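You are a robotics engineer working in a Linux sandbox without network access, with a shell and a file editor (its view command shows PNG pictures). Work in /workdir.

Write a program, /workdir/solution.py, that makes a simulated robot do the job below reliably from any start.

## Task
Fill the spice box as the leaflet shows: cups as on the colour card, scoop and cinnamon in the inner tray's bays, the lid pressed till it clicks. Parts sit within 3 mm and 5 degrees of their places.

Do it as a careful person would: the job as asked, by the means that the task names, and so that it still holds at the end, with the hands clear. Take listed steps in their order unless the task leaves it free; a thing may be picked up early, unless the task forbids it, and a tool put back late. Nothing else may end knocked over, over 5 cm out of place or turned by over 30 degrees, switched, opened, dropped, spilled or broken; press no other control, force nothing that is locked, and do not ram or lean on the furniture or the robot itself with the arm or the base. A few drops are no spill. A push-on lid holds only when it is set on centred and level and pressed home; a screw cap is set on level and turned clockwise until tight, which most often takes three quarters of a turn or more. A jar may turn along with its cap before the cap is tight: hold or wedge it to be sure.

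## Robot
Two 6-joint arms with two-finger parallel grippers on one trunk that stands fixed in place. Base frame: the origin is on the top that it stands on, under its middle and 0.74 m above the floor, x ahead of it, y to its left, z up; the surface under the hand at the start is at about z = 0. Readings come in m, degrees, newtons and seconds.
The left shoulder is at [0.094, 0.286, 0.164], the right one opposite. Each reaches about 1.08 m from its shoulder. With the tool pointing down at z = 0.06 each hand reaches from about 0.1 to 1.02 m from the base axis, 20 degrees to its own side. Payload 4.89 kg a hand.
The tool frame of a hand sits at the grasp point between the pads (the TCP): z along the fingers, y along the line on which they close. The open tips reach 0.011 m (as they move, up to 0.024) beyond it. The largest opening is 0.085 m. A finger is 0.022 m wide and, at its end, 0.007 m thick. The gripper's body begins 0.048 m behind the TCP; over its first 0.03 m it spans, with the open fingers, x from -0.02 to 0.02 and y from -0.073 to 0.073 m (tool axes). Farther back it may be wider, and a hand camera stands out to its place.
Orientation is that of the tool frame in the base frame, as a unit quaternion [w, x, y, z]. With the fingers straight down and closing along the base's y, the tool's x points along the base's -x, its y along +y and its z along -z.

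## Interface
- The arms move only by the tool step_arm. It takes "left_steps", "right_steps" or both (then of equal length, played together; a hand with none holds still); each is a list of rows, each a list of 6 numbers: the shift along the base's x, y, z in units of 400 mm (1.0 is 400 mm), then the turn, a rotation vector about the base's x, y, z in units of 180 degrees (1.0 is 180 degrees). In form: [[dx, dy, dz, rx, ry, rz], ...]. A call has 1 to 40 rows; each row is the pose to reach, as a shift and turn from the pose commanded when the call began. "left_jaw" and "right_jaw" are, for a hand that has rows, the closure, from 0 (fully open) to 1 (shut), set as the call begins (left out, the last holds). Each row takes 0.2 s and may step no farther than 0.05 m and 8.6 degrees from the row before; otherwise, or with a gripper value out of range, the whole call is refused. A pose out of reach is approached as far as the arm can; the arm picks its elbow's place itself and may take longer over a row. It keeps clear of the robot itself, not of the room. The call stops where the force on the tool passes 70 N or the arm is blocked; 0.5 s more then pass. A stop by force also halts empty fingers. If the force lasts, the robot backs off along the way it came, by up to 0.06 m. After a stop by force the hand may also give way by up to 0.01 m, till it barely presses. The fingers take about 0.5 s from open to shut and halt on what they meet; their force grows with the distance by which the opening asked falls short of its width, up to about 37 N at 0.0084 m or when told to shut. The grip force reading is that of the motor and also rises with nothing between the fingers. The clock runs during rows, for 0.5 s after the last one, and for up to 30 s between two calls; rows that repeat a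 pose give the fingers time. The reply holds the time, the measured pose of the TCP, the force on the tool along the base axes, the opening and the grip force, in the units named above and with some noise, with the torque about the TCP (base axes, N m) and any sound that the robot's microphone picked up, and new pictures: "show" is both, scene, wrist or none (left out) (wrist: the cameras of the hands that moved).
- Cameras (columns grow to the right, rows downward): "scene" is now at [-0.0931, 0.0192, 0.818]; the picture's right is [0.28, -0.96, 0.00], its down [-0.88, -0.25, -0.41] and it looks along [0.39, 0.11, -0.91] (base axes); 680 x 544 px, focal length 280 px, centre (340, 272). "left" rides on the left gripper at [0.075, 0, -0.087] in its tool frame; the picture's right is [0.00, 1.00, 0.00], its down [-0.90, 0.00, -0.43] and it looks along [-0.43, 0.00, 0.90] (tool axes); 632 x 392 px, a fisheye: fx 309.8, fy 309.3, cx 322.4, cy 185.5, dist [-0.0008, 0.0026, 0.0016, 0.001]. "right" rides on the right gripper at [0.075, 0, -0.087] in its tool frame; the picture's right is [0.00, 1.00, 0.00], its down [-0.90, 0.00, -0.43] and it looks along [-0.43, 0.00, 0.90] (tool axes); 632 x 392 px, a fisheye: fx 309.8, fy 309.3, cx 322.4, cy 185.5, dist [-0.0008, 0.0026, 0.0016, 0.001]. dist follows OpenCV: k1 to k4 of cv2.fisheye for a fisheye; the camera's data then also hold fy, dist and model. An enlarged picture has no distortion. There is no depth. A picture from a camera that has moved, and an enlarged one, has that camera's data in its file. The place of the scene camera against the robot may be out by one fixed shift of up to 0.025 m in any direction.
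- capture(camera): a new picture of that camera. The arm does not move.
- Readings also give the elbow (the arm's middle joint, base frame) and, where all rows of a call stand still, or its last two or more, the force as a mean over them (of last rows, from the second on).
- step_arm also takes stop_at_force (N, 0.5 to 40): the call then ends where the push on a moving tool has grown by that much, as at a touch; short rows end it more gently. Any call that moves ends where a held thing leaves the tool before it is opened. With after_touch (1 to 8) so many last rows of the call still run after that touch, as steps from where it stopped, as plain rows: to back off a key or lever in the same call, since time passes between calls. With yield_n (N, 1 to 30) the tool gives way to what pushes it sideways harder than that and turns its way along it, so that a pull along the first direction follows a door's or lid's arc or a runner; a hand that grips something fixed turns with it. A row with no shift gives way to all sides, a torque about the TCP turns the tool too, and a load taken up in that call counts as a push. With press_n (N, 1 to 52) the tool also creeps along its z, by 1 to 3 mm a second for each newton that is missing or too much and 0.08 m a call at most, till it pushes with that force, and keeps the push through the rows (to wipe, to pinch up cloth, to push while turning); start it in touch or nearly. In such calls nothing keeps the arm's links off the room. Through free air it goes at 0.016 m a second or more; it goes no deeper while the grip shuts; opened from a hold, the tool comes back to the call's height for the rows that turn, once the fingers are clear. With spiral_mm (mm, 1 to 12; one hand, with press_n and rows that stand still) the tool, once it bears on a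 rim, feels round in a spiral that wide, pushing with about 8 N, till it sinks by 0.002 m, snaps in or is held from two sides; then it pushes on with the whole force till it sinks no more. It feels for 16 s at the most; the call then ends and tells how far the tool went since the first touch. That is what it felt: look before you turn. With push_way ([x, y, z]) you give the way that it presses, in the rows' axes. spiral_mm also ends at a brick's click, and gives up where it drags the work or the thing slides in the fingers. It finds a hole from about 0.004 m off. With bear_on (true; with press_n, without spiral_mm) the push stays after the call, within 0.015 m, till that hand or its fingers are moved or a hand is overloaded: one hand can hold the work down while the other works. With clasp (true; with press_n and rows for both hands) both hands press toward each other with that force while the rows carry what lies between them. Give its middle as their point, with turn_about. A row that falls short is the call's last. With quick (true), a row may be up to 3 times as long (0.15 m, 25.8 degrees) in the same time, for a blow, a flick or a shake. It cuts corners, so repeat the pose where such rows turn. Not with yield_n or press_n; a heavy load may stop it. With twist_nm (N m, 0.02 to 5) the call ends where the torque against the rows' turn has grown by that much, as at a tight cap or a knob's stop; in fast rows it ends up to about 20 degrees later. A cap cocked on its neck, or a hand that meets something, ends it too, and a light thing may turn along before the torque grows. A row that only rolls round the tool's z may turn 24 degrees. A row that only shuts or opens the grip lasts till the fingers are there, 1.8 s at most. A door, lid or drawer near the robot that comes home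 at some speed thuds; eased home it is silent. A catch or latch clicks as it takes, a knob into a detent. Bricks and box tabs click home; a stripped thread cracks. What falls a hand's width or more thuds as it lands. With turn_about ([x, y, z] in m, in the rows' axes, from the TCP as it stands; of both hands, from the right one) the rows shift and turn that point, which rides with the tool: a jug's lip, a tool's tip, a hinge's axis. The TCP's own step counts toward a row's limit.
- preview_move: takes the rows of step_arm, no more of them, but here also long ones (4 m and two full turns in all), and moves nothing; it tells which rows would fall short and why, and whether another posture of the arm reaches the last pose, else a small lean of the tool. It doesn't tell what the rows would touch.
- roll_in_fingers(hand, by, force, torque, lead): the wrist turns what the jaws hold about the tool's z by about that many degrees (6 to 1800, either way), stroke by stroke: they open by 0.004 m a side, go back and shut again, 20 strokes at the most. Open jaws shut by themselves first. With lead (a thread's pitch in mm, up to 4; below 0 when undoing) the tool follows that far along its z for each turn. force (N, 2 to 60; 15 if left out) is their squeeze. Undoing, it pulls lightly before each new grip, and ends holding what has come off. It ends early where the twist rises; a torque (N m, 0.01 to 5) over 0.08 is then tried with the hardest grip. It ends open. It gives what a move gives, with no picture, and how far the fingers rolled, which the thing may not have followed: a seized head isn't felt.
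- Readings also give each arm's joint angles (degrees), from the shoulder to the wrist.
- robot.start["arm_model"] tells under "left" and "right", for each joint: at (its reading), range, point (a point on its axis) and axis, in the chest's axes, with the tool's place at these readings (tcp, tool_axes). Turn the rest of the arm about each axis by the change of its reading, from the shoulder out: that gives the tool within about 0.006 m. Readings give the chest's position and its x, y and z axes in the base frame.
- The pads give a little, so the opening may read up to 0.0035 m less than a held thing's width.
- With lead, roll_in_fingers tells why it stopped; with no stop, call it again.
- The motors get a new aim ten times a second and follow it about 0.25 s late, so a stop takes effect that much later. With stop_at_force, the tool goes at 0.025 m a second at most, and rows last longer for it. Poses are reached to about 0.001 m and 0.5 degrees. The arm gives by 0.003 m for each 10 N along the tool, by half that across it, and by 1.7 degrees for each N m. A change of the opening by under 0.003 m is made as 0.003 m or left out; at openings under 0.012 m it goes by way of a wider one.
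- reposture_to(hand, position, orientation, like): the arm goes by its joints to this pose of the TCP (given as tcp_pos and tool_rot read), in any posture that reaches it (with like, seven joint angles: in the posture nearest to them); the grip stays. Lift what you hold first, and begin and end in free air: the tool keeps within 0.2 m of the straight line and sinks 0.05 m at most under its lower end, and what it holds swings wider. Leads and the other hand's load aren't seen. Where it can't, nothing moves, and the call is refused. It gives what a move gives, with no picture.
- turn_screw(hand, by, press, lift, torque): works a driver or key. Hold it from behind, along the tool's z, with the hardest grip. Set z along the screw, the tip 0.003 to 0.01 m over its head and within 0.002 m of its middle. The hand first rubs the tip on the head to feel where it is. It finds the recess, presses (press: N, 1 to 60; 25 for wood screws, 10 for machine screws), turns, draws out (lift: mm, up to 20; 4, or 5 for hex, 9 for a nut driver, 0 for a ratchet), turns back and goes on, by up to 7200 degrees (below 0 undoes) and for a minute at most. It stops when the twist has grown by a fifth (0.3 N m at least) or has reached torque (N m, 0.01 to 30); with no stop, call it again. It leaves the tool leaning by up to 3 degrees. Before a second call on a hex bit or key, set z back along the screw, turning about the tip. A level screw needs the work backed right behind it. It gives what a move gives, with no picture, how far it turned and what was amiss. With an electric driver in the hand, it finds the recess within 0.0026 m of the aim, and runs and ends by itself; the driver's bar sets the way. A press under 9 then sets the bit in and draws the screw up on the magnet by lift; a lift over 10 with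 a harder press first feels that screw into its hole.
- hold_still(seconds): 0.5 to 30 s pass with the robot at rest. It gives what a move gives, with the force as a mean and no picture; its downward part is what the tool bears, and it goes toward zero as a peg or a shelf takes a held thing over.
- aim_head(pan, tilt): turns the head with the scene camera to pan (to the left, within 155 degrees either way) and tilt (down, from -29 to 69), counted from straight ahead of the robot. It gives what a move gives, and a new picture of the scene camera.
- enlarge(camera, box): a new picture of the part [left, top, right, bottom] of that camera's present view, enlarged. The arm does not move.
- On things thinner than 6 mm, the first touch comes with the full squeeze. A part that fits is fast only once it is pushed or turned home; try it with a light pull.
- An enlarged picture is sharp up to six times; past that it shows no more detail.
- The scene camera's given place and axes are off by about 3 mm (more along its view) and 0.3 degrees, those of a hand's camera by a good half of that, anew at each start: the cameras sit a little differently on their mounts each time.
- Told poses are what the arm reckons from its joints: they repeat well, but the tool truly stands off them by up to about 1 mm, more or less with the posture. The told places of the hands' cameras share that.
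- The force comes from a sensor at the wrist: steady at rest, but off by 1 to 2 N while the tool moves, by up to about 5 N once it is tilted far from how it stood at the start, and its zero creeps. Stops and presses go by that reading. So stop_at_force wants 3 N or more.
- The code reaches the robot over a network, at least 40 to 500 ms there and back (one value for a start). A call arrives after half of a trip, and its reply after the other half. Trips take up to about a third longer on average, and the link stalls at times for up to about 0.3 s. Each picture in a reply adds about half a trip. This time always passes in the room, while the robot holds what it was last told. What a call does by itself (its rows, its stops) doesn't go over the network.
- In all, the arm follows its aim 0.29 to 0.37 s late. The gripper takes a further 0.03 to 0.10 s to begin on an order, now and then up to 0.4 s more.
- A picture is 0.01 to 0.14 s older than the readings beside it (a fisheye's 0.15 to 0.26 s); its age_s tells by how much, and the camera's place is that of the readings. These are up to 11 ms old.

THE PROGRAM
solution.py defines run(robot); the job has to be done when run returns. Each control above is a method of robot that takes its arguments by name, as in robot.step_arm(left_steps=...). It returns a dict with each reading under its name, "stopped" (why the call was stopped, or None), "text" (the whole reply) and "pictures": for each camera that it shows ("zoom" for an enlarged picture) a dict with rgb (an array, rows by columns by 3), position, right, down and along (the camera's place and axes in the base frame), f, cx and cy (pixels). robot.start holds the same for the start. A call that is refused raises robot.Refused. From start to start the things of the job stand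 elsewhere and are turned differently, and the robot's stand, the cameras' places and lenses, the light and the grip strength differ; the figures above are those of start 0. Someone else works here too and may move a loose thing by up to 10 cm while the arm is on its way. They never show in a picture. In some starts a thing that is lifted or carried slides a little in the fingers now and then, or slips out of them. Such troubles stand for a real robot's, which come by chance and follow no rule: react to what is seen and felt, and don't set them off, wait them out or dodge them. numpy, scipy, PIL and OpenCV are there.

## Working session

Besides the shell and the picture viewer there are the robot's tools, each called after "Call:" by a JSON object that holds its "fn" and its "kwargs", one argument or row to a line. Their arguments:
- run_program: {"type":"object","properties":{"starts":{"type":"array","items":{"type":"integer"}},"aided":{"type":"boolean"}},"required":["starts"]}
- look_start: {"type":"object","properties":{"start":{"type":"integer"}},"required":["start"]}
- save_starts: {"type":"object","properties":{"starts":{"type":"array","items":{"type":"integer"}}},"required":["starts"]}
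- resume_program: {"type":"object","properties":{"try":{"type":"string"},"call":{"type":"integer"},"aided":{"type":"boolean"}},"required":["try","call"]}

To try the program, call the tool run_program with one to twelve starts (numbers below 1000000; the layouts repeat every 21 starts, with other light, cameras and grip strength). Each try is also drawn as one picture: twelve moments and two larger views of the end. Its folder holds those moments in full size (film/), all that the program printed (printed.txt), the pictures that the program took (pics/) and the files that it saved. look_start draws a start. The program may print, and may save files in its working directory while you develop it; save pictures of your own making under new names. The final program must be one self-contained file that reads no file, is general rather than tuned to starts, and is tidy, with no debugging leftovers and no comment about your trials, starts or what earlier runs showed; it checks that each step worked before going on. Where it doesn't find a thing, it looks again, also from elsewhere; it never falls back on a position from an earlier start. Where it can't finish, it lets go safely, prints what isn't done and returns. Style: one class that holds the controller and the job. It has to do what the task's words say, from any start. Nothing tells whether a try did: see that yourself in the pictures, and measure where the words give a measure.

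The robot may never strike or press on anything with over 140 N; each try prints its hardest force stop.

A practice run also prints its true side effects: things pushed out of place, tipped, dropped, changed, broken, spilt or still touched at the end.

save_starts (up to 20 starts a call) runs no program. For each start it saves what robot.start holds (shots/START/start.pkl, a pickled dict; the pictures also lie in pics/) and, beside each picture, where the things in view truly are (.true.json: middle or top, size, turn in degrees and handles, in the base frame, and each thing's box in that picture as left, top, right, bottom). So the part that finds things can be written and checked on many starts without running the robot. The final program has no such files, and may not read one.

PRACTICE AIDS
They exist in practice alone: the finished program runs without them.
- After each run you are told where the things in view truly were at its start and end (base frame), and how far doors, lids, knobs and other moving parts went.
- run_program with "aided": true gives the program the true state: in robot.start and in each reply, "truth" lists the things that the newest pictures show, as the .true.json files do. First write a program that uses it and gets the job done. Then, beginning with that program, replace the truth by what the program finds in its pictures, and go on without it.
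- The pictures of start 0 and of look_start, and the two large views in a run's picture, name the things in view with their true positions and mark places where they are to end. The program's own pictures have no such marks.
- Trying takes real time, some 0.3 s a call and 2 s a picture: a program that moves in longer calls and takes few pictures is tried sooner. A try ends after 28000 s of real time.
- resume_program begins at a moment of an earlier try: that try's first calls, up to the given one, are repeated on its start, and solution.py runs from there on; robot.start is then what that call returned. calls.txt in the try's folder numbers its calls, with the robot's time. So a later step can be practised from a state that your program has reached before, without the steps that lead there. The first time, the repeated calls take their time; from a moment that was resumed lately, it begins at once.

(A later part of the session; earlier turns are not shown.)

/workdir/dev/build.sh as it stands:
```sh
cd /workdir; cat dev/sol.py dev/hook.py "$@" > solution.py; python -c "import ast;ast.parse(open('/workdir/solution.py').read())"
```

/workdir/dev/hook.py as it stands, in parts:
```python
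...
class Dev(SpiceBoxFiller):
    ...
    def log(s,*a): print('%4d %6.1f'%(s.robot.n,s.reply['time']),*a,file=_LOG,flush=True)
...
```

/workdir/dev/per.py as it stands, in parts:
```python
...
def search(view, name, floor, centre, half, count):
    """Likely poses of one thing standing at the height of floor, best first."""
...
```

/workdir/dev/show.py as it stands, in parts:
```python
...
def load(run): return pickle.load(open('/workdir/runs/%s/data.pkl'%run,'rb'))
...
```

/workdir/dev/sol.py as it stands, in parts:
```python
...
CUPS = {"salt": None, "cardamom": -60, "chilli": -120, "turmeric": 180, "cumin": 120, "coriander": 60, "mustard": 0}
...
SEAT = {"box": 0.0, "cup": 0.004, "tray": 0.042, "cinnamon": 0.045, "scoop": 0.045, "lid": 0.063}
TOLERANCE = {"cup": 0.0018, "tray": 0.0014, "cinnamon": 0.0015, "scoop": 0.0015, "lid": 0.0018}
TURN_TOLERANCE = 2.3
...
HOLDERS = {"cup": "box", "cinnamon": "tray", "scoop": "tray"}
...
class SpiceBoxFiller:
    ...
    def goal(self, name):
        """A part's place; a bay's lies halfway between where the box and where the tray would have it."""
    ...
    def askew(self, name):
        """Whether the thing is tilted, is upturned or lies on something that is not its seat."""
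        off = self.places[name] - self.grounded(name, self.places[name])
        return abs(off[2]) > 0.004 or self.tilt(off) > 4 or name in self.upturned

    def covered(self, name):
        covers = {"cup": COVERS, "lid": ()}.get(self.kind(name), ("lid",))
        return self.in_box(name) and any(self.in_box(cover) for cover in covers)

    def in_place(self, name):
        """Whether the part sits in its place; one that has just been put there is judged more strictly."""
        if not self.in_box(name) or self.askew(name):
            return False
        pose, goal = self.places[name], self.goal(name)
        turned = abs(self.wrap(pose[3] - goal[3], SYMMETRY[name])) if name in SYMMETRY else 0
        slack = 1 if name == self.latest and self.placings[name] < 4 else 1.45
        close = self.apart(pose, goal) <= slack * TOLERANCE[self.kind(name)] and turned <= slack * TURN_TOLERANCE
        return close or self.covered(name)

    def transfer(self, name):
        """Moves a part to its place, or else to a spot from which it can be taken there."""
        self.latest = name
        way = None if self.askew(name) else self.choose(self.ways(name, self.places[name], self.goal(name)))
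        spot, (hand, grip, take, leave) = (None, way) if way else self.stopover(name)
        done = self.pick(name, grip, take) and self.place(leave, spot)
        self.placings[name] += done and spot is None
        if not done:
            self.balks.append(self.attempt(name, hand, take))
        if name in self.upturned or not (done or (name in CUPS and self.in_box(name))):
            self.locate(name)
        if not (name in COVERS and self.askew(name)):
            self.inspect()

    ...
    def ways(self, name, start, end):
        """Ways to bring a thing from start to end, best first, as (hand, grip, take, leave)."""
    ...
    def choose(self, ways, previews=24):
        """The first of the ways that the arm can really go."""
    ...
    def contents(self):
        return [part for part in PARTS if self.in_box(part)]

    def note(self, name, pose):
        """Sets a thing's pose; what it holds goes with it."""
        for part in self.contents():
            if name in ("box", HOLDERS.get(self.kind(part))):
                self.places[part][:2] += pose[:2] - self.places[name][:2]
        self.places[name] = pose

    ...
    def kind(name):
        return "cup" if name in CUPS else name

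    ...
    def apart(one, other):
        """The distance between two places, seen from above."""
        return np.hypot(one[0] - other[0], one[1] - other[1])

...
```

```bash
cd /workdir; cut -c1-190 runs/039_start2016/log.txt | grep -v "preview\|rel seen" | sed -n '118,300p' | grep -v "fit #.*\(check_load\|place \|pick \)"
```

```text
 348  493.7   let go [0.3334 0.1184 0.0550 0 1] F [-0.1, -0.3, -0.3] w 0.0304
 355  502.1   fit #84 inspect mustard [0.3340 0.1182 0.0044 15 -0] q 0.87 d(0.7 -0.1 0.4 -0.0 -0.0 -0.0) err(1.0 -0.8 0.4)
 355  502.1   inspect salt(0.7 -0.8) card(0.9 -1.1) chil(-0.1 -0.7) turm(-0.2 -0.2) cumi(1.0 -0.3) cori(-0.5 -1.0) must(0.7 -0.1)
 357  502.1 PICK tray left w 0.021 [0.1772 -0.1429 0.0353 -135 0]
 365  516.5   picked True w 0.0208 dz 0.3
 365  516.5   to [0.2743 0.1183 0.0773 -56 0] 
 372  529.6   let go [0.2746 0.1191 0.0778 -56 -0] F [-0.2, -0.1, -0.1] w 0.0208
 379  536.9   fit #89 inspect tray [0.2752 0.1182 0.0413 90 -0] q 0.98 d(0.6 -0.3 -0.7 -0.1 -0.0 -0.0) err(1.2 -0.8 -0.7 -0.1deg)
 379  536.9   inspect tray(0.6 -0.3 -0.1d)
 381  536.9 PICK cinnamon left w 0.072 [0.4267 -0.1506 0.0220 -75 0]
 389  550.4   picked True w 0.072 dz 0.1
 389  550.4   to [0.3170 0.1183 0.0670 -0 0] 
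 393  559.2 INJECT cinnamon [0.3286 0.0892 0.1121 -8 0] [0.318, 0.093, 0.058] -91.0 tilt 6 [0.045, 0.071] from box 0.052
 393  559.2 SET ASIDE
 393  559.2   let go [0.3290 0.0889 0.1121 -8 0] F [0.1, -0.9, 0.5] w 0.0628
 395  562.6   PLACE FAILED
 395  562.6 LOCATE cinnamon
 412  579.1   fallen cinnamon views #95 54 q 0.83 [0.3184 0.0918 0.0501 89 5] q 0.23 [0.3401 0.1173 0.0846 96 19] found
 417  588.5   fit #97 check_cinnamon cinnamon [0.3187 0.0917 0.0495 89 5] q 0.83 d(0.3 -0.0 -0.6 -0.0 -0.0 -0.0) err(0.7 -1.3 4.5 -0.4deg TILT 6)
 417  588.5   LOCATED cinnamon [0.3184 0.0918 0.0501 89 5] roll -0 askew true ([0.318, 0.093, 0.058], -91.0, 6)
 422  592.3   fit #99 inspect cinnamon [0.3186 0.0917 0.0502 89 5] q 1.00 d(0.5 0.1 0.1 0.2 -0.0 -0.0) err(0.6 -1.3 5.2 -0.2deg TILT 6)
 422  592.3   inspect tray(0.6 -0.3 0.0d) cinn(1.8 -26.5 -1.2d)
 424  592.3 PICK cinnamon left w 0.02 [0.3186 0.0922 0.0773 -91 0]
 434  608.8   picked True w 0.0204 dz -2.5
 434  608.8   to [0.3213 -0.0413 0.0272 -46 5] spot
 441  621.1   STOP stopped in row 5 (left hand): the force on the tool changed by as much as w [0.3227, -0.0421, 0.0265] [0.0, -0.4, 0.6] 0.0204
 441  622.9   let go [0.3227 -0.0421 0.0265 -47 5] F [0.0, -0.4, 0.6] w 0.0204
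 448  630.5   fit #104 inspect box [0.2754 0.1182 -0.0002 -0 0] q 0.70 d(1.1 -0.1 -0.2 0.0 0.0 -0.0) err(1.4 -0.8 -0.2)
 448  630.5   fit #104 inspect tray [0.2778 0.1170 0.0413 91 -0] q 0.97 d(2.0 -1.1 -0.7 1.0 -0.0 0.0) err(0.8 -1.0 -0.7 0.0deg)
 448  630.5   inspect tray(2.4 -1.2 1.0d)
 450  630.5 PICK tray left w 0.021 [0.2778 0.1170 0.0773 -60 0]
 458  642.6   picked True w 0.0208 dz 0.4
 458  642.6   to [0.2754 0.1182 0.0773 -61 0] 
 465  653.8   let go [0.2758 0.1174 0.0779 -61 -0] F [0.1, -0.7, -0.3] w 0.0208
 473  662.5   fit #109 inspect tray [0.2754 0.1176 0.0415 90 -0] q 0.98 d(0.1 -0.7 -0.5 -0.0 -0.0 -0.0) err(0.4 -0.4 -0.5 -0.0deg)
 473  662.5   inspect tray(0.1 -0.7 -0.0d)
 475  662.5 PICK cinnamon left w 0.072 [0.3179 -0.0420 0.0243 -136 15]
 483  676.9   picked True w 0.072 dz 0.3
 483  676.9   to [0.3147 0.1179 0.0693 -180 15] 
 487  685.0 INJECT cinnamon [0.3102 0.0464 0.1146 -162 15] [0.305, 0.064, 0.073] -78.0 tilt 23 [0.049, 0.096] from box 0.063
 487  685.0 SET ASIDE
 487  685.0   let go [0.3104 0.0467 0.1143 -162 15] F [0.6, -1.4, 0.8] w 0.0628
 489  688.3   PLACE FAILED
 489  688.3 LOCATE cinnamon
 505  704.9   fallen cinnamon views #115 54 q 0.82 [0.3066 0.0595 0.0648 102 23] q 0.25 [0.3255 0.1088 0.0545 96 -22] found
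 510  714.2   fit #117 check_cinnamon cinnamon [0.3068 0.0593 0.0649 102 23] q 0.83 d(0.2 -0.2 0.1 0.1 0.1 0.0) err(1.8 -4.7 15.9 -0.2deg TILT 23)
 510  714.2   LOCATED cinnamon [0.3066 0.0595 0.0648 102 23] roll -0 askew true ([0.305, 0.064, 0.073], -78.0, 23)
 515  718.1   inspect tray(0.2 -0.7 0.0d) cinn(-10.7 -58.5 11.8d)
 517  718.1 PICK cinnamon left w 0.072 [0.3042 0.0679 0.0858 -166 5]
 525  732.6   picked True w 0.072 dz 0.2
 525  732.6   to [0.2995 -0.0408 0.0229 -123 5] spot
 532  746.4   STOP stopped in row 5 (left hand): the force on the tool changed by as much as w [0.3005, -0.0388, 0.0244] [0.7, -0.6, 0.8] 0.072
 532  748.4   let go [0.3005 -0.0388 0.0244 -123 5] F [0.7, -0.6, 0.8] w 0.072
 539  756.9   inspect tray(0.2 -0.7 -0.0d)
 541  756.9 PICK cinnamon left w 0.072 [0.3000 -0.0400 0.0220 57 0]
 549  771.9   picked True w 0.072 dz -0.1
 549  771.9   to [0.3179 0.1179 0.0670 -0 0] 
 556  784.6   let go [0.3170 0.1184 0.0672 -0 -0] F [0.5, -0.8, 0.4] w 0.072
 563  792.5   fit #129 inspect tray [0.2757 0.1174 0.0417 90 -0] q 0.97 d(0.7 0.4 -0.3 -0.0 -0.0 -0.0) err(0.7 -0.6 -0.3 -0.0deg)
 563  792.5   inspect tray(0.1 -0.7 -0.0d) cinn(0.5 0.2 0.1d)
 566  799.7 PICK scoop right w 0.012 [0.4748 -0.2475 0.0307 -22 0]
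 574  812.0   picked True w 0.012 dz 0.0
 574  812.0   to [0.2335 0.1128 0.0757 90 0] 
 578  821.7 INJECT scoop [0.2643 0.0670 0.1207 76 0] [0.265, 0.071, 0.055] -104.0 tilt 6 [0.044, 0.066] from box 0.049
 578  821.7 SET ASIDE
 578  821.7   let go [0.2644 0.0668 0.1208 76 -0] F [0.6, -0.7, 0.4] w 0.0
 580  824.8   PLACE FAILED
 580  824.8 LOCATE scoop
 596  839.4   fallen scoop views #135 54 q 0.73 [0.2653 0.0696 0.0500 255 -6] q 0.25 [0.3192 0.1173 0.0704 80 -24] found
 601  850.8   fit #137 check_scoop scoop [0.2653 0.0692 0.0508 255 -6] q 0.90 d(-0.1 -0.5 0.8 0.2 -0.0 -0.0) err(0.3 -1.8 6.8 -0.8deg TILT 6)
 601  850.8   LOCATED scoop [0.2653 0.0696 0.0500 255 -6] roll -0 askew true ([0.265, 0.071, 0.055], -104.0, 6)
 606  854.7   fit #139 inspect box [0.2750 0.1184 -0.0001 -0 0] q 0.73 d(-0.7 0.2 -0.1 -0.0 0.0 -0.0) err(1.0 -0.6 -0.1)
 606  854.7   fit #139 inspect scoop [0.2653 0.0695 0.0492 255 -6] q 0.83 d(0.8 -0.5 -0.8 0.2 0.0 -0.0) err(0.3 -1.5 5.2 -0.8deg TILT 6)
 606  854.7   inspect tray(-0.0 -0.6 -0.0d) cinn(0.4 0.1 -0.0d) scoo(32.6 -48.6 -14.8d)
 608  854.7 PICK scoop right w 0.012 [0.2648 0.0676 0.0810 75 6]
 617  868.3   picked True w 0.012 dz -0.3
 617  868.3   to [0.2625 -0.0443 0.0307 120 0] spot
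 624  880.7   STOP stopped in row 5 (right hand): the force on the tool changed by as much as  [0.2621, -0.0436, 0.032] [0.1, -0.5, 0.9] 0.012
 624  882.5   let go [0.2621 -0.0436 0.0320 120 0] F [0.1, -0.5, 0.9] w 0.012
 631  890.7   fit #144 inspect tray [0.2750 0.1180 0.0417 90 -0] q 0.97 d(-0.6 2.0 -0.3 1.5 -0.0 -0.0) err(-0.0 0.0 -0.3 -0.0deg)
 631  890.7   inspect tray(0.0 -0.6 -0.0d) cinn(0.4 0.1 0.0d)
 633  890.7 PICK scoop right w 0.012 [0.2625 -0.0443 0.0307 120 0]
 641  904.1   picked True w 0.012 dz -0.1
 641  904.1   to [0.2328 0.1134 0.0757 90 0] 
 645  912.2 INJECT scoop [0.2429 0.0588 0.1206 101 -0] [0.242, 0.067, 0.065] -78.0 tilt 28 [0.041, 0.09] from box 0.061
 645  912.2 SET ASIDE
 645  912.2   let go [0.2425 0.0596 0.1210 100 -0] F [0.7, -1.1, 0.4] w 0.0
 647  915.4   PLACE FAILED
 647  915.4 LOCATE scoop
 663  930.4   fallen scoop views #150 54 q 0.61 [0.2430 0.0634 0.0601 280 -22] q 0.40 [0.2449 0.1040 0.0405 66 26] found
 668  942.0   fit #152 check_scoop scoop [0.2430 0.0635 0.0573 280 -21] q 0.67 d(-0.0 0.1 -2.8 0.0 0.8 -0.0) err(1.0 -3.5 16.3 -1.7deg TILT 28)
 668  942.0   LOCATED scoop [0.2430 0.0634 0.0601 280 -22] roll -0 askew true ([0.242, 0.067, 0.065], -78.0, 28)
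 673  945.8   inspect tray(-0.1 -0.6 -0.1d) cinn(0.4 0.1 0.0d) scoo(10.1 -54.9 10.6d)
 675  945.8 PICK scoop right w 0.012 [0.2416 0.0699 0.0905 101 22]
 683  957.9   picked True w 0.012 dz 0.3
 683  957.9   to [0.2041 -0.0228 0.0307 146 0] spot
 690  971.6   STOP stopped in row 5 (right hand): the force on the tool changed by as much as  [0.2044, -0.0232, 0.0333] [0.3, -0.6, 1.2] 0.012
 690  973.4   let go [0.2044 -0.0232 0.0333 146 -1] F [0.3, -0.6, 1.2] w 0.012
 697  982.4   fit #159 inspect tray [0.2758 0.1182 0.0418 90 -0] q 0.97 d(0.0 0.5 -0.2 -0.1 -0.0 0.0) err(0.8 -0.8 -0.2 -0.2deg)
 697  982.4   inspect tray(0.6 -0.1 -0.2d) cinn(0.7 0.2 -0.1d)
 699  982.4 PICK scoop right w 0.012 [0.2041 -0.0228 0.0307 146 0]
 708  998.3   picked True w 0.012 dz -0.3
 708  998.3   to [0.2332 0.1134 0.0757 90 0] 
 715 1011.0   let go [0.2331 0.1135 0.0757 90 -0] F [-0.1, -1.2, 2.1] w 0.012
 723 1019.5   fit #164 inspect box [0.2750 0.1182 -0.0004 -0 0] q 0.69 d(-0.1 -0.2 -0.4 0.0 0.0 -0.0) err(1.0 -0.8 -0.4)
 723 1019.5   fit #164 inspect tray [0.2756 0.1181 0.0416 90 -0] q 0.96 d(-0.3 0.5 -0.4 -0.0 -0.0 0.0) err(0.6 -0.9 -0.4 -0.2deg)
 723 1019.5   inspect tray(0.6 -0.1 -0.2d) cinn(0.7 0.2 -0.0d) scoo(0.1 0.3 -0.2d)
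 725 1019.5 PICK lid right w 0.028 [0.4745 0.0100 0.0447 45 0]
 733 1032.8   picked True w 0.0276 dz -0.3
 733 1032.8   to [0.2750 0.1182 0.1077 45 0] 
 740 1043.0   STOP stopped in row 5 (right hand): the force on the tool changed by as much as  [0.275, 0.1195, 0.1077] [-0.5, 0.3, 0.2] 0.0276
 740 1045.1   let go [0.2750 0.1195 0.1077 45 -0] F [-0.5, 0.3, 0.2] w 0.0276
 747 1051.8   inspect lid(0.4 0.2)
 750 1056.1   STOP stopped in row 4 (right hand): the force on the tool changed by as much as  [0.276, 0.1186, 0.1272] [0.0, 0.4, 1.1] 0.0
 751 1057.7   HEARD snap
 752 1062.3   SHORT [0.2755 0.1189 0.1700 68 -0] [0.2761 0.1180 0.1603 68 -0]
```

```bash
cd /workdir; cat > dev/t_shift.py <<'E'
import pickle,sys,numpy as np
N={'salt':'salt cup','cardamom':'cardamom cup','chilli':'chilli cup','turmeric':'turmeric cup','cumin':'cumin cup','coriander':'coriander cup','mustard':'mustard seed cup','tray':'inner tray','box':'spice box'}
for run in sys.argv[1:]:
    D=pickle.load(open(f'/workdir/runs/{run}/data.pkl','rb')); last={}
    print(run)
    for d in D:
        T={t['name']:t for t in d['truth'] or []}
        if 'spice box' not in T: continue
        b=np.array(T['spice box']['centre'][:2])
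        for n,m in N.items():
            if m in T:
                p=(np.array(T[m]['centre'][:2])-(b if n!='box' else 0))*1e3
                if np.hypot(*p)<90 or n=='box':
                    if n in last and np.abs(p-last[n]).max()>1.5: print('  call',d['n'],d['tag'],n,last[n].round(),'->',p.round(),T[m]['centre'][2])
                    if n not in last or np.abs(p-last[n]).max()>1.5: last[n]=p
E
python dev/t_shift.py 039_start2016 039_start2031 039_start49
```

```text
039_start2016
  call 378 inspect tray [-1. -1.] -> [1. 0.] 0.056
  call 434 pick cardamom [ 30. -53.] -> [ 32. -53.] 0.023
  call 434 pick chilli [-30. -51.] -> [-29. -53.] 0.023
  call 434 pick tray [1. 0.] -> [ 3. -1.] 0.056
  call 472 inspect tray [ 3. -1.] -> [ 1. -1.] 0.056
039_start2031
  call 401 inspect tray [1. 2.] -> [1. 0.] 0.056
  call 553 pick cardamom [ 30. -51.] -> [ 28. -54.] 0.023
  call 553 pick chilli [-30. -51.] -> [-31. -54.] 0.023
  call 553 pick turmeric [-58.   1.] -> [-60.  -2.] 0.023
  call 553 pick cumin [-29.  50.] -> [-32.  48.] 0.023
  call 553 pick tray [1. 0.] -> [-1. -4.] 0.056
  call 603 place tray [-1. -4.] -> [0. 0.] 0.103
039_start49
  call 410 pick cardamom [ 30. -53.] -> [ 28. -52.] 0.023
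  call 410 pick tray [ 1. -1.] -> [1. 2.] 0.056
  call 663 pick chilli [-30. -52.] -> [-32. -52.] 0.023
  call 667 place tray [1. 2.] -> [ 1. -1.] 0.104
```

```bash
cd /workdir; for r in runs/028_* runs/032_*; do echo "$r $(grep -c 'PLACE FAILED' $r/log.txt) fails; picks $(grep -c ' PICK ' $r/log.txt); jumps: $(grep JUMP $r/log.txt | awk '{print $4}' | uniq | tr '\n' ' ')| failed: $(grep -B12 'PLACE FAILED' $r/log.txt | grep ' PICK ' | awk '{print $4}' | tr '\n' ' ')"; done
cat > dev/t_drag.py <<'E'
import re,glob,sys,numpy as np
for f in sorted(sum((glob.glob(f'/workdir/runs/{p}*/log.txt') for p in sys.argv[1:]),[])):
    cups={}; first=None; latest=None; worst=0; drift=0
    for l in open(f):
        m=re.search(r' PICK (\w+)',l)
        if m: latest=m[1]
        if re.search(r'\d   inspect ',l):
            d={n:np.array([float(x),float(y)]) for n,x,y in re.findall(r'(\w+)\((-?[\d.]+) (-?[\d.]+)',l)}
            cups.update({n:v for n,v in d.items() if n in('salt','card','chil','turm','cumi','cori','must')})
            if 'tray' in d:
                if latest=='tray': first=d['tray']
                elif first is not None:
                    worst=max(worst,max(np.hypot(*(v+d['tray']-first)) for v in cups.values())); drift=max(drift,np.hypot(*(d['tray']-first)))
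    print(f.split('/')[-2],'worst %.1f drift %.1f'%(worst,drift))
E
python dev/t_drag.py 028 032 039
```

```text
runs/028_start1008 0 fails; picks 15; jumps: chilli | failed: 
runs/028_start1009 0 fails; picks 16; jumps: turmeric | failed: 
runs/028_start1010 0 fails; picks 15; jumps: | failed: 
runs/028_start1011 0 fails; picks 12; jumps: | failed: 
runs/028_start1012 1 fails; picks 12; jumps: chilli | failed: scoop 
runs/028_start1013 0 fails; picks 13; jumps: | failed: 
runs/028_start1014 0 fails; picks 13; jumps: spice | failed: 
runs/028_start1015 0 fails; picks 14; jumps: | failed: 
runs/028_start1016 1 fails; picks 14; jumps: | failed: tray 
runs/028_start1017 0 fails; picks 16; jumps: | failed: 
runs/028_start1018 0 fails; picks 13; jumps: | failed: 
runs/028_start1019 0 fails; picks 16; jumps: | failed: 
runs/032_start1009 1 fails; picks 18; jumps: | failed: cinnamon 
runs/032_start1011 0 fails; picks 17; jumps: | failed: 
runs/032_start1012 0 fails; picks 12; jumps: | failed: 
runs/032_start1020 0 fails; picks 13; jumps: | failed: 
runs/032_start1021 0 fails; picks 12; jumps: | failed: 
runs/032_start1022 0 fails; picks 15; jumps: | failed: 
runs/032_start1023 0 fails; picks 16; jumps: spice | failed: 
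runs/032_start1024 0 fails; picks 14; jumps: cardamom | failed: 
runs/032_start1025 0 fails; picks 14; jumps: spice | failed: 
runs/032_start1026 0 fails; picks 15; jumps: | failed: 
runs/032_start1027 0 fails; picks 13; jumps: | failed: 
028_start1008 worst 1.2 drift 0.2
028_start1009 worst 1.4 drift 0.2
028_start1010 worst 1.3 drift 0.2
028_start1011 worst 0.0 drift 0.0
028_start1012 worst 1.4 drift 0.2
028_start1013 worst 1.4 drift 0.2
028_start1014 worst 1.6 drift 0.1
028_start1015 worst 0.8 drift 0.0
028_start1016 worst 1.6 drift 0.1
028_start1017 worst 1.5 drift 0.2
028_start1018 worst 1.5 drift 0.2
028_start1019 worst 1.4 drift 0.3
032_start1009 worst 1.6 drift 0.2
032_start1011 worst 2.0 drift 0.3
032_start1012 worst 1.9 drift 0.3
032_start1020 worst 1.7 drift 0.1
032_start1021 worst 1.4 drift 0.1
032_start1022 worst 1.7 drift 0.1
032_start1023 worst 1.5 drift 0.3
032_start1024 worst 1.0 drift 0.2
032_start1025 worst 1.4 drift 0.1
032_start1026 worst 1.2 drift 0.2
032_start1027 worst 0.7 drift 0.1
039_start2016 worst 3.4 drift 2.0
039_start2019 worst 2.7 drift 1.6
039_start2025 worst 1.4 drift 0.1
039_start2031 worst 5.0 drift 3.7
039_start25 worst 2.9 drift 2.1
039_start49 worst 2.1 drift 1.8
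039_start57 worst 1.0 drift 0.3
039_start58 worst 3.7 drift 3.3
```

```bash
cd /workdir; python - <<'E'
s=open('dev/sol.py').read()
def rep(a,b):
    global s
    assert s.count(a)==1,a
    s=s.replace(a,b)
rep('''        close = self.apart(pose, goal) <= slack * TOLERANCE[self.kind(name)] and turned <= slack * TURN_TOLERANCE
        return close or self.covered(name)
''','''        return self.apart(pose, goal) <= slack * TOLERANCE[self.kind(name)] and turned <= slack * TURN_TOLERANCE
''')
rep('''        """Moves a part to its place, or else to a spot from which it can be taken there."""
        self.latest = name
        way = None if self.askew(name) else self.choose(self.ways(name, self.places[name], self.goal(name)))
''','''        """Moves a part to its place, or to a spot from which it can go there; what lies over that comes out first."""
        over = [part for part in self.contents() if SEAT[self.kind(part)] > SEAT[self.kind(name)]]
        name = self.latest = over[-1] if over else name
        way = None if over or self.askew(name) else self.choose(self.ways(name, self.places[name], self.goal(name)))
''')
rep('''        """Sets a thing's pose; what it holds goes with it."""
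        for part in self.contents():
            if name in ("box", HOLDERS.get(self.kind(part))):
''','''        """Sets a thing's pose; what it holds goes with it, and so do the cups under a tray that was pushed."""
        pushed = name == "tray" and self.latest != "tray"
        for part in self.contents():
            if name in ("box", HOLDERS.get(self.kind(part))) or (pushed and part in CUPS):
''')
open('dev/sol.py','w').write(s)
E
awk 'length>120{print FILENAME": "FNR": "length}' dev/sol.py; sh dev/build.sh dev/inject2.py
```

```text
(no output)
```

Call:
{"fn": "run_program", "kwargs": {
  "starts": [2016,2031,49,58,25],
  "aided": true
}}

```text
start 2016: the program ran to its end; ended at 1218 s after 852 calls; force stops 0; side effects: none; picture: runs/040_start2016/film.png
truly, at the start (base frame, m): spice box middle [0.273, 0.119, 0.037], turned -95.0 degrees; salt cup middle [0.455, 0.379, 0.019], turned 13.0 degrees; turmeric cup middle [0.44, 0.511, 0.019], turned 155.0 degrees; chilli cup middle [0.466, 0.179, 0.019], turned -10.0 degrees; cardamom cup middle [0.294, 0.419, 0.019], turned -36.0 degrees; mustard seed cup middle [0.466, 0.278, 0.019], turned 59.0 degrees; coriander cup middle [0.251, 0.31, 0.019], turned -68.0 degrees; cumin cup middle [0.111, 0.28, 0.019], turned 176.0 degrees; inner tray middle [0.175, -0.142, 0.014], turned 11.0 degrees; spice scoop middle [0.479, -0.249, 0.007], turned 157.0 degrees; cinnamon bundle middle [0.424, -0.153, 0.009], turned -165.0 degrees; spice box lid middle [0.473, 0.01, 0.02], turned -90.0 degrees; colour card middle [0.682, -0.035, 0.124], turned -90.0 degrees; spice box leaflet middle [0.662, 0.347, 0.133], turned -89.0 degrees
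truly, at the end (base frame, m): spice box middle [0.273, 0.12, 0.037], turned -95.0 degrees; salt cup middle [0.273, 0.119, 0.023], turned 13.0 degrees; turmeric cup middle [0.215, 0.119, 0.023], turned 155.0 degrees; chilli cup middle [0.241, 0.067, 0.023], turned -11.0 degrees; cardamom cup middle [0.303, 0.068, 0.023], turned -39.0 degrees; mustard seed cup middle [0.333, 0.119, 0.023], turned 73.0 degrees; coriander cup middle [0.302, 0.17, 0.023], turned -111.0 degrees; cumin cup middle [0.244, 0.17, 0.023], turned 87.0 degrees; inner tray middle [0.274, 0.119, 0.056], turned 90.0 degrees; spice scoop middle [0.232, 0.119, 0.052], turned -90.0 degrees; cinnamon bundle middle [0.317, 0.12, 0.054], turned 90.0 degrees; spice box lid middle [0.273, 0.12, 0.082], turned -90.0 degrees
The spice box is filled and its lid has clicked shut.
END 1.0 1.0 3.1 1.4 1.2 1.2 1.4 1.4/0 1.8/0 1.6/0 0.0 | cinn r55 T6 z58; cinn r62 T23 z72; scoo r47 T6 z55; scoo r60 T27 z65 {'card': 3, 'chil': 4, 'tray': 3}

start 2031: the program ran to its end; ended at 1639 s after 1244 calls; force stops 0; side effects: none; picture: runs/040_start2031/film.png
truly, at the start (base frame, m): spice box middle [0.237, 0.152, 0.037], turned -91.0 degrees; salt cup middle [0.195, 0.31, 0.019], turned -118.0 degrees; turmeric cup middle [0.312, 0.522, 0.019], turned -26.0 degrees; chilli cup middle [0.196, 0.402, 0.019], turned 127.0 degrees; cardamom cup middle [0.373, 0.614, 0.019], turned -74.0 degrees; mustard seed cup middle [0.289, 0.385, 0.019], turned -152.0 degrees; coriander cup middle [0.427, 0.312, 0.019], turned 119.0 degrees; cumin cup middle [0.173, 0.51, 0.019], turned -105.0 degrees; inner tray middle [0.192, -0.095, 0.014], turned 173.0 degrees; spice scoop middle [0.043,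 -0.258, 0.007], turned 179.0 degrees; cinnamon bundle middle [0.283, -0.28, 0.009], turned 150.0 degrees; spice box lid middle [0.423, 0.01, 0.02], turned -90.0 degrees; colour card middle [0.632, -0.035, 0.124], turned -90.0 degrees
truly, at the end (base frame, m): spice box middle [0.237, 0.152, 0.037], turned -91.0 degrees; salt cup middle [0.238, 0.152, 0.023], turned -168.0 degrees; turmeric cup middle [0.179, 0.152, 0.023], turned -26.0 degrees; chilli cup middle [0.208, 0.1, 0.023], turned -159.0 degrees; cardamom cup middle [0.267, 0.1, 0.023], turned -74.0 degrees; mustard seed cup middle [0.297, 0.152, 0.023], turned -153.0 degrees; coriander cup middle [0.266, 0.203, 0.023], turned 120.0 degrees; cumin cup middle [0.207, 0.202, 0.023], turned -104.0 degrees; inner tray middle [0.237, 0.15, 0.056], turned -90.0 degrees; spice scoop middle [0.194, 0.151, 0.052], turned -89.0 degrees; cinnamon bundle middle [0.28, 0.151, 0.054], turned 91.0 degrees; spice box lid middle [0.237, 0.152, 0.082], turned -90.0 degrees
The spice box is filled and its lid has clicked shut.
END 1.0 1.0 1.0 1.0 1.2 0.5 1.0 2.0/0 1.3/1 1.3/1 0.0 | cinn r42 T0 z54; scoo r59 T72 z66; cinn r46 T0 z54; scoo r45 T72 z55 {'salt': 5, 'scoo': 6}

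start 49: the program ran to its end; ended at 1012 s after 829 calls; force stops 0; side effects: none; picture: runs/040_start49/film.png
truly, at the start (base frame, m): spice box middle [0.222, 0.11, 0.037], turned 174.0 degrees; salt cup middle [0.44, 0.535, 0.019], turned -162.0 degrees; turmeric cup middle [0.344, 0.559, 0.019], turned 97.0 degrees; chilli cup middle [0.454, 0.426, 0.019], turned -149.0 degrees; cardamom cup middle [0.261, 0.449, 0.019], turned 42.0 degrees; mustard seed cup middle [0.125, 0.263, 0.019], turned 8.0 degrees; coriander cup middle [0.343, 0.287, 0.019], turned -58.0 degrees; cumin cup middle [0.199, 0.348, 0.019], turned -81.0 degrees; inner tray middle [0.459, -0.257, 0.014], turned -101.0 degrees; spice scoop middle [0.191, -0.171, 0.007], turned -35.0 degrees; cinnamon bundle middle [0.175, -0.064, 0.009], turned 122.0 degrees; spice box lid middle [0.453, -0.016, 0.02], turned -99.0 degrees; colour card middle [0.682, -0.035, 0.124], turned -90.0 degrees; spice box leaflet middle [0.662, 0.356, 0.133], turned -90.0 degrees
truly, at the end (base frame, m): spice box middle [0.222, 0.11, 0.037], turned 174.0 degrees; salt cup middle [0.222, 0.109, 0.023], turned -177.0 degrees; turmeric cup middle [0.163, 0.11, 0.023], turned 82.0 degrees; chilli cup middle [0.191, 0.058, 0.023], turned -150.0 degrees; cardamom cup middle [0.25, 0.058, 0.023], turned 41.0 degrees; mustard seed cup middle [0.281, 0.111, 0.023], turned 53.0 degrees; coriander cup middle [0.251, 0.161, 0.023], turned -57.0 degrees; cumin cup middle [0.193, 0.16, 0.023], turned -95.0 degrees; inner tray middle [0.223, 0.109, 0.056], turned -90.0 degrees; spice scoop middle [0.181, 0.11, 0.052], turned -90.0 degrees; cinnamon bundle middle [0.264, 0.11, 0.054], turned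 -90.0 degrees; spice box lid middle [0.222, 0.11, 0.082], turned -99.0 degrees
The spice box is filled and its lid has clicked shut.
END 1.0 1.8 1.8 0.0 1.2 0.5 1.0 1.4/0 0.2/0 1.2/0 0.0 | cinn r47 T59 z56; cinn r56 T25 z69; scoo r60 T3 z57; scoo r42 T0 z52 {'cori': 3, 'cinn': 3}

start 58: the program ran to its end; ended at 1233 s after 792 calls; force stops 0; side effects: none; picture: runs/040_start58/film.png
truly, at the start (base frame, m): spice box middle [0.28, 0.027, 0.037], turned -101.0 degrees; salt cup middle [0.35, 0.196, 0.019], turned 26.0 degrees; turmeric cup middle [0.356, 0.385, 0.019], turned -62.0 degrees; chilli cup middle [0.347, 0.277, 0.019], turned 90.0 degrees; cardamom cup middle [0.236, 0.43, 0.019], turned -27.0 degrees; mustard seed cup middle [0.409, 0.507, 0.019], turned -16.0 degrees; coriander cup middle [0.193, 0.336, 0.019], turned 24.0 degrees; cumin cup middle [0.462, 0.115, 0.019], turned 52.0 degrees; inner tray middle [0.242, -0.212, 0.014], turned -20.0 degrees; spice scoop middle [0.22, -0.411, 0.007], turned 23.0 degrees; cinnamon bundle middle [0.196, -0.501, 0.009], turned -94.0 degrees; spice box lid middle [0.473, -0.14, 0.02], turned -90.0 degrees; colour card middle [0.682, -0.185, 0.124], turned -90.0 degrees; spice box leaflet middle [0.646, 0.207, 0.133], turned -96.0 degrees
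truly, at the end (base frame, m): spice box middle [0.28, 0.027, 0.037], turned -101.0 degrees; salt cup middle [0.28, 0.027, 0.023], turned 26.0 degrees; turmeric cup middle [0.222, 0.027, 0.023], turned -62.0 degrees; chilli cup middle [0.251, -0.026, 0.023], turned 74.0 degrees; cardamom cup middle [0.31, -0.024, 0.023], turned 18.0 degrees; mustard seed cup middle [0.341, 0.027, 0.023], turned -15.0 degrees; coriander cup middle [0.31, 0.077, 0.023], turned -6.0 degrees; cumin cup middle [0.251, 0.079, 0.023], turned 52.0 degrees; inner tray middle [0.281, 0.028, 0.056], turned -90.0 degrees; spice scoop middle [0.213, 0.015, 0.055], turned -82.0 degrees; cinnamon bundle middle [0.323, 0.028, 0.054], turned 90.0 degrees; spice box lid middle [0.473, -0.14, 0.02], turned -90.0 degrees; colour card middle [0.682, -0.185, 0.124], turned -90.0 degrees
Stopped: no hand can get at the scoop. Not done: scoop, lid.
END 0.0 0.5 2.0 1.0 1.0 1.2 2.0 1.4/0 1.3/0 27.6/8T17 255.2 | cinn r46 T5 z58; cinn r55 T20 z71; scoo r50 T7 z56; scoo r68 T17 z55 {'tray': 4}

start 25: the program ran to its end; ended at 1094 s after 756 calls; force stops 0; side effects: none; picture: runs/040_start25/film.png
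truly, at the start (base frame, m): spice box middle [0.298, 0.1, 0.037], turned -90.0 degrees; salt cup middle [0.294, 0.276, 0.019], turned 70.0 degrees; turmeric cup middle [0.257, 0.591, 0.019], turned -16.0 degrees; chilli cup middle [0.421, 0.422, 0.019], turned -140.0 degrees; cardamom cup middle [0.445, 0.283, 0.019], turned -105.0 degrees; mustard seed cup middle [0.31, 0.434, 0.019], turned -102.0 degrees; coriander cup middle [0.196, 0.332, 0.019], turned 116.0 degrees; cumin cup middle [0.143, 0.199, 0.019], turned 125.0 degrees; inner tray middle [0.206, -0.146, 0.014], turned 175.0 degrees; spice scoop middle [0.251, -0.312, 0.007], turned 100.0 degrees; cinnamon bundle middle [0.515, -0.26, 0.009], turned -24.0 degrees; spice box lid middle [0.447, -0.089, 0.02], turned -94.0 degrees; colour card middle [0.682, -0.085, 0.124], turned -90.0 degrees; spice box leaflet middle [0.644, 0.299, 0.133], turned -85.0 degrees
truly, at the end (base frame, m): spice box middle [0.302, 0.1, 0.037], turned -90.0 degrees; salt cup middle [0.302, 0.099, 0.023], turned 71.0 degrees; turmeric cup middle [0.243, 0.099, 0.023], turned -16.0 degrees; chilli cup middle [0.273, 0.048, 0.023], turned -154.0 degrees; cardamom cup middle [0.332, 0.049, 0.023], turned -105.0 degrees; mustard seed cup middle [0.361, 0.101, 0.023], turned -102.0 degrees; coriander cup middle [0.33, 0.151, 0.023], turned 59.0 degrees; cumin cup middle [0.271, 0.15, 0.023], turned 124.0 degrees; inner tray middle [0.303, 0.1, 0.056], turned -90.0 degrees; spice scoop middle [0.26, 0.1, 0.052], turned -90.0 degrees; cinnamon bundle middle [0.345, 0.1, 0.054], turned -90.0 degrees; spice box lid middle [0.302, 0.1, 0.082], turned -94.0 degrees
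The spice box is filled and its lid has clicked shut.
END 1.0 0.5 1.0 1.0 1.9 1.5 1.0 1.0/0 0.8/0 0.2/0 0.0 | cinn r47 T118 z56; scoo r41 T4 z54 {'tray': 4, 'cinn': 4}
```

```bash
cd /workdir; python dev/t_shift.py 040_start2016; cut -c1-190 runs/040_start2016/log.txt | grep  "PICK\|  inspect \|INJECT\|HEARD\|inspect chilli" | tail -48
```

```text
040_start2016
  call 355 inspect tray [-1. -2.] -> [ 1. -1.] 0.056
  call 411 pick cardamom [ 30. -53.] -> [ 24. -51.] 0.023
  call 411 pick chilli [-30. -52.] -> [-32. -52.] 0.023
  call 411 pick turmeric [-57.   0.] -> [-59.   0.] 0.023
  call 411 pick coriander [30. 50.] -> [28. 50.] 0.023
  call 411 pick mustard [60. -1.] -> [56. -1.] 0.023
  call 411 pick tray [ 1. -1.] -> [-3.  2.] 0.056
  call 439 place salt [1. 0.] -> [-1.  0.] 0.023
  call 464 place cardamom [ 24. -51.] -> [ 29. -51.] 0.109
  call 489 place mustard [56. -1.] -> [60.  0.] 0.109
  call 513 place tray [-3.  2.] -> [1. 0.] 0.103
  call 576 pick tray [1. 0.] -> [-1.  0.] 0.056
  call 628 place tray [-1.  0.] -> [1. 0.] 0.103
 282  404.4   inspect salt(0.9 -0.6) card(0.3 -1.5) chil(-0.5 -1.4) turm(0.2 -0.7) cumi(0.9 -0.6)
 284  404.4 PICK coriander left w 0.03 [0.3200 0.3000 0.0490 -105 0]
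 306  439.4   inspect salt(1.0 -0.6) card(0.3 -1.4) chil(-0.5 -1.4) turm(0.2 -0.6) cumi(0.8 -0.7) cori(0.2 -1.2)
 308  439.4 PICK mustard left w 0.03 [0.4668 0.2767 0.0490 -15 0]
 331  475.9   inspect salt(1.0 -0.6) card(0.2 -1.4) chil(-0.5 -1.4) turm(0.2 -0.6) cumi(0.8 -0.6) cori(-0.0 -1.1) must(-0.3 -0.7)
 333  475.9 PICK tray left w 0.021 [0.1773 -0.1429 0.0353 -135 0]
 356  511.5   inspect tray(0.5 -1.0 0.4d)
 358  511.5 PICK cinnamon left w 0.072 [0.4265 -0.1509 0.0220 -75 0]
 371  535.9 INJECT cinnamon [0.3285 0.0891 0.1124 -8 0] [0.321, 0.092, 0.058] -92.0 tilt 6 [0.045, 0.071] from box 0.055
 399  567.0   inspect tray(0.5 -1.0 0.4d) cinn(5.4 -26.8 -1.8d)
 401  567.0 PICK cinnamon left w 0.02 [0.3228 0.0932 0.0763 -92 -4]
 425  604.9   inspect tray(-3.5 1.7 -3.9d)
 427  604.9 PICK tray left w 0.021 [0.2711 0.1201 0.0773 -60 0]
 450  641.5   fit #104 inspect chilli [0.2423 0.0668 0.0044 0 0] q 0.91 d(2.2 -2.2 0.4 0.0 0.0 -0.0) err(1.3 -0.2 0.4)
 450  641.5   inspect salt(-0.3 -0.6) card(-5.4 -0.3) chil(-2.2 -0.9) turm(0.4 -0.5) cumi(0.8 -0.6) cori(-1.1 -1.1) must(-3.1 -0.8)
 452  641.5 PICK cardamom left w 0.03 [0.2981 0.0674 0.0530 -60 0]
 475  675.3   inspect salt(-0.3 -0.5) card(1.0 -0.4) chil(-2.3 -0.9) turm(0.3 -0.6) cumi(0.9 -0.5) cori(-1.1 -1.1) must(-3.0 -0.9)
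 477  675.3 PICK mustard left w 0.03 [0.3298 0.1178 0.0530 -0 0]
 499  709.6   inspect salt(-0.5 -0.5) card(1.0 -0.4) chil(-2.3 -0.9) turm(0.3 -0.5) cumi(0.9 -0.6) cori(-1.1 -0.9) must(0.8 -0.1)
 501  709.6 PICK tray left w 0.021 [0.3200 0.3200 0.0353 -15 0]
 524  743.9   inspect tray(0.3 -0.2 0.1d)
 526  743.9 PICK cinnamon left w 0.072 [0.3179 -0.0420 0.0243 -137 15]
 538  766.4 INJECT cinnamon [0.3110 0.0482 0.1150 -162 15] [0.304, 0.065, 0.072] -74.0 tilt 23 [0.049, 0.096] from box 0.062
 566  800.2   inspect tray(0.3 -0.2 0.1d) cinn(-10.6 -57.5 16.4d)
 568  800.2 PICK cinnamon left w 0.072 [0.3038 0.0695 0.0852 -164 0]
 590  838.9   inspect tray(-1.3 -0.1 0.1d)
 592  838.9 PICK tray left w 0.021 [0.2728 0.1185 0.0773 -60 0]
 614  873.6   fit #139 inspect chilli [0.2421 0.0665 0.0043 0 0] q 0.91 d(1.6 -0.1 0.3 0.0 0.0 -0.0) err(1.1 -0.5 0.3)
 614  873.6   inspect salt(-0.5 -0.5) card(0.9 -0.3) chil(-2.3 -0.9) turm(0.4 -0.6) cumi(0.9 -0.6) cori(-1.2 -1.0) must(0.7 -0.1)
 616  873.6 PICK tray left w 0.021 [0.3200 0.3200 0.0353 -15 0]
 639  907.9   inspect tray(0.4 -0.7 -0.0d)
 641  907.9 PICK cinnamon left w 0.072 [0.3000 -0.0400 0.0220 -119 0]
 664  945.1   inspect tray(0.4 -0.7 -0.0d) cinn(0.6 0.7 -0.2d)
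 667  952.2 PICK scoop right w 0.012 [0.4749 -0.2476 0.0307 -21 0]
 679  974.2 INJECT scoop [0.2634 0.0677 0.1208 75 0] [0.265, 0.072, 0.055] -105.0 tilt 6 [0.044, 0.066] from box 0.048
 707 1009.6   inspect tray(0.2 -0.6 -0.0d) cinn(0.5 0.6 -0.3d) scoo(33.3 -47.9 -15.2d)
 709 1009.6 PICK scoop right w 0.012 [0.2647 0.0689 0.0808 75 5]
 731 1044.0   inspect tray(0.3 -0.5 -0.1d) cinn(0.5 0.6 -0.3d)
 733 1044.0 PICK scoop right w 0.012 [0.2625 -0.0443 0.0307 120 0]
 745 1065.0 INJECT scoop [0.2422 0.0588 0.1213 101 0] [0.241, 0.068, 0.065] -78.0 tilt 27 [0.041, 0.089] from box 0.060
 773 1099.4   inspect tray(0.2 -0.6 -0.1d) cinn(0.5 0.6 -0.2d) scoo(10.8 -54.4 10.7d)
 775 1099.4 PICK scoop right w 0.012 [0.2415 0.0710 0.0904 101 22]
 797 1136.3   inspect tray(0.5 -0.1 -0.1d) cinn(1.0 1.1 -0.3d)
 799 1136.3 PICK scoop right w 0.012 [0.2041 -0.0228 0.0307 146 0]
 821 1170.2   inspect tray(0.5 -0.1 -0.1d) cinn(1.0 1.0 -0.3d) scoo(0.2 -0.1 0.5d)
 823 1170.2 PICK lid right w 0.028 [0.4743 0.0101 0.0447 45 0]
 846 1203.8   inspect lid(0.3 -0.0)
 850 1209.8   HEARD snap
```

```bash
cd /workdir; cut -c1-200 runs/040_start58/log.txt | grep -v "rel seen" | tail -12;  cut -c1-200 runs/039_start57/log.txt | grep -v "rel seen" | tail -8;  cut -c1-200 runs/039_start2019/log.txt | grep -v "rel seen" | tail -8; cat dev/show.py
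```

```text
 759 1180.6   picked True w 0.0119 dz 0.1
 759 1180.6   to [0.2387 0.0217 0.0757 90 0] 
 763 1189.6 INJECT scoop [0.2201 0.0093 0.1208 101 0] [0.213, 0.015, 0.055] -82.0 tilt 17 [0.043, 0.068] from box 0.068
 763 1189.6 SET ASIDE
 763 1189.6   let go [0.2201 0.0093 0.1207 101 -0] F [0.0, 1.0, -0.5] w 0.0
 765 1193.0   PLACE FAILED
 765 1193.0 LOCATE scoop
 781 1209.8   fallen scoop views #172 54 q 0.68 [0.2124 0.0138 0.0501 280 -3] q 0.27 [0.2941 0.0404 0.0494 59 18] found
 786 1222.4   fit #174 check_scoop scoop [0.2122 0.0136 0.0499 279 -3] q 0.66 d(-0.2 -0.2 -0.2 -0.7 -0.0 0.0) err(-0.8 -1.4 6.9 0.9deg TILT 17)
 786 1222.4   LOCATED scoop [0.2124 0.0138 0.0501 280 -3] roll 0 askew true ([0.213, 0.015, 0.055], -82.0, 17)
 791 1227.2   fit #176 inspect scoop [0.2119 0.0140 0.0502 283 -3] q 0.59 d(-0.6 0.1 0.1 3.4 -0.0 -0.0) err(-1.1 -1.0 7.2 5.0deg TILT 17)
 791 1227.2   inspect tray(0.6 0.6 -0.2d) cinn(0.5 0.1 0.4d) scoo(-27.0 -12.7 13.1d)
 461  588.3   let go [0.3099 0.1586 0.1122 12 -0] F [1.2, 0.3, -0.3] w 0.0628
 463  591.3   PLACE FAILED
 463  591.3 LOCATE cinnamon
 480  605.4   fallen cinnamon views #109 54 q 0.67 [0.3062 0.1611 0.0487 90 -4] q 0.42 [0.3063 0.1227 0.0468 90 -1] found
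 485  614.0   fit #111 check_cinnamon cinnamon [0.3073 0.1605 0.0453 92 -0] q 0.67 d(1.1 -0.5 0.3 1.8 -0.0 -0.0) err(0.3 0.5 -1.7 0.2deg TILT 10)
 485  614.0   LOCATED cinnamon [0.3062 0.1611 0.0450 90 0] roll 0  true ([0.307, 0.16, 0.059], 92.0, 10)
 490  617.0   fit #113 inspect cinnamon [0.3060 0.1606 0.0451 90 0] q 0.75 d(-0.3 -0.6 0.1 -0.0 0.0 0.0) err(-1.0 0.6 -1.9 -1.6deg TILT 10)
 490  617.0   inspect tray(-0.0 -0.4 0.2d) cinn(26.1 8.0 0.3d)
 754  954.4   to [0.3297 0.1080 0.0670 180 0] 
 758  958.6   fit #169 check_load cinnamon [0.3312 0.1092 0.0904 90 0] q 0.78 d(0.6 0.4 0.2 -0.1 0.0 -0.0) err(1.2 -0.8 0.4 0.2deg)
 758  958.6   fit #169 place tray [0.2887 0.1086 0.0428 90 -0] q 0.63 d(-0.0 0.3 0.8 -0.0 -0.0 0.0) err(0.7 -0.4 0.8 0.4deg)
 761  964.3   let go [0.3309 0.1080 0.0677 180 -0] F [-0.5, -1.1, -0.5] w 0.072
 768  973.0   fit #171 inspect box [0.2872 0.1075 -0.0002 -0 -0] q 0.67 d(0.1 0.1 -0.2 -0.0 -0.0 0.0) err(1.2 -1.5 -0.2)
 768  973.0   fit #171 inspect tray [0.2880 0.1084 0.0419 90 0] q 0.85 d(-0.8 -0.3 -0.1 -0.1 0.0 0.0) err(-0.0 -0.6 -0.1 0.4deg)
 768  973.0   fit #171 inspect cinnamon [0.3301 0.1075 0.0451 90 -0] q 0.92 d(0.7 -0.5 0.1 -0.3 -0.0 -0.0) err(0.1 -0.5 0.1 -0.1deg)
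 768  973.0   inspect tray(0.8 0.9 0.4d) cinn(0.3 -0.6 -0.3d) scoo(-24.1 -13.1 13.1d)
# usage: show.py run out cols id id ...   draws logged views with their fits
import sys,pickle,cv2,numpy as np
sys.path.insert(0,'/workdir/dev')
import sol
def blank():
    s=sol.SpiceBoxFiller.__new__(sol.SpiceBoxFiller); s.shapes=s.build_shapes(); s.load=None; s.tries=dict.fromkeys(sol.PARTS,0); s.places={}; s.upturned={}; return s
def load(run): return pickle.load(open('/workdir/runs/%s/data.pkl'%run,'rb'))
def view(d):
    v=dict(d); v.setdefault('height_slack',.003 if d['tag']=='survey' and d['n']<140 else .0007); v['rgb']=cv2.imdecode(d['png'],1); v['log']=np.log(v['rgb'].astype(np.float32)+12); return v
def draw(s,v,fits,k=1.0):
    im=cv2.resize(v['rgb'][...,::-1].copy(),None,fx=k,fy=k,interpolation=cv2.INTER_CUBIC)
    for n,p in fits:
        pts=s.outline(v,n,p)[0]; vis=s.visible(v,pts)
        for (x,y),o in zip(s.project(v,pts)*k,vis):
            cv2.circle(im,(int(x*16-8),int(y*16-8)),14,(255,0,255) if o else (255,128,0),-1,cv2.LINE_AA,4)
    cv2.putText(im,'#%d %s'%(v['id'],v['tag']),(4,16),0,.55,(0,0,255),2); return im
def sheet(ims,cols,out):
    h=max(i.shape[0] for i in ims); w=max(i.shape[1] for i in ims)
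    S=np.zeros((h*-(-len(ims)//cols),w*cols,3),np.uint8)
    for j,i in enumerate(ims): S[j//cols*h:j//cols*h+i.shape[0],j%cols*w:j%cols*w+i.shape[1]]=i
    cv2.imwrite(out,S)
if __name__=='__main__':
    s=blank(); D=load(sys.argv[1]); ims=[]
    for i in sys.argv[4:]:
        v=view(D[int(i.rstrip('r'))]); ims.append(draw(s,v,[] if i[-1]=='r' else [(f[1],f[4]) for f in v['fits']][-9:],min(1,632/v['rgb'].shape[1])))
    sheet(ims,int(sys.argv[3]),sys.argv[2])
```

```bash
cd /workdir; cat runs/040_start58/printed.txt | cut -c1-200; ls runs/040_start58/film runs/040_start58/pics | head -30; tail -3 runs/040_start58/calls.txt | cut -c1-200; du -sh runs; df -h /workdir | tail -1
sed -i 's/self.placings\[name\] < 4 else 1.45/self.placings[name] < 4 else 1.3/' dev/sol.py; grep -n "else 1.3" dev/sol.py; python -m pyflakes dev/sol.py 2>&1 | head; cp dev/sol.py dev/sol_v8.py
```

```text
Stopped: no hand can get at the scoop. Not done: scoop, lid.
END 0.0 0.5 2.0 1.0 1.0 1.2 2.0 1.4/0 1.3/0 27.6/8T17 255.2 | cinn r46 T5 z58; cinn r55 T20 z71; scoo r50 T7 z56; scoo r68 T17 z55 {'tray': 4}
runs/040_start58/film:
00_0s.png
01_48s.png
02_80s.png
03_134s.png
04_193s.png
05_302s.png
06_423s.png
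07_619s.png
08_725s.png
09_892s.png
10_1043s.png
11_1233s.png

runs/040_start58/pics:
000_left.json
000_left.png
000_right.json
000_right.png
000_scene.json
000_scene.png
006_right.json
006_right.png
008_zoom.json
008_zoom.png
009_zoom.json
009_zoom.png
014_right.json
014_right.png
015_zoom.json
790 1227.6 s capture
791 1228.1 s enlarge
792 1232.7 s step_arm
15G	runs
/dev/vda        252G   17G   66G  20% /
174:        slack = 1 if name == self.latest and self.placings[name] < 4 else 1.3
python3.13: No module named pyflakes
```

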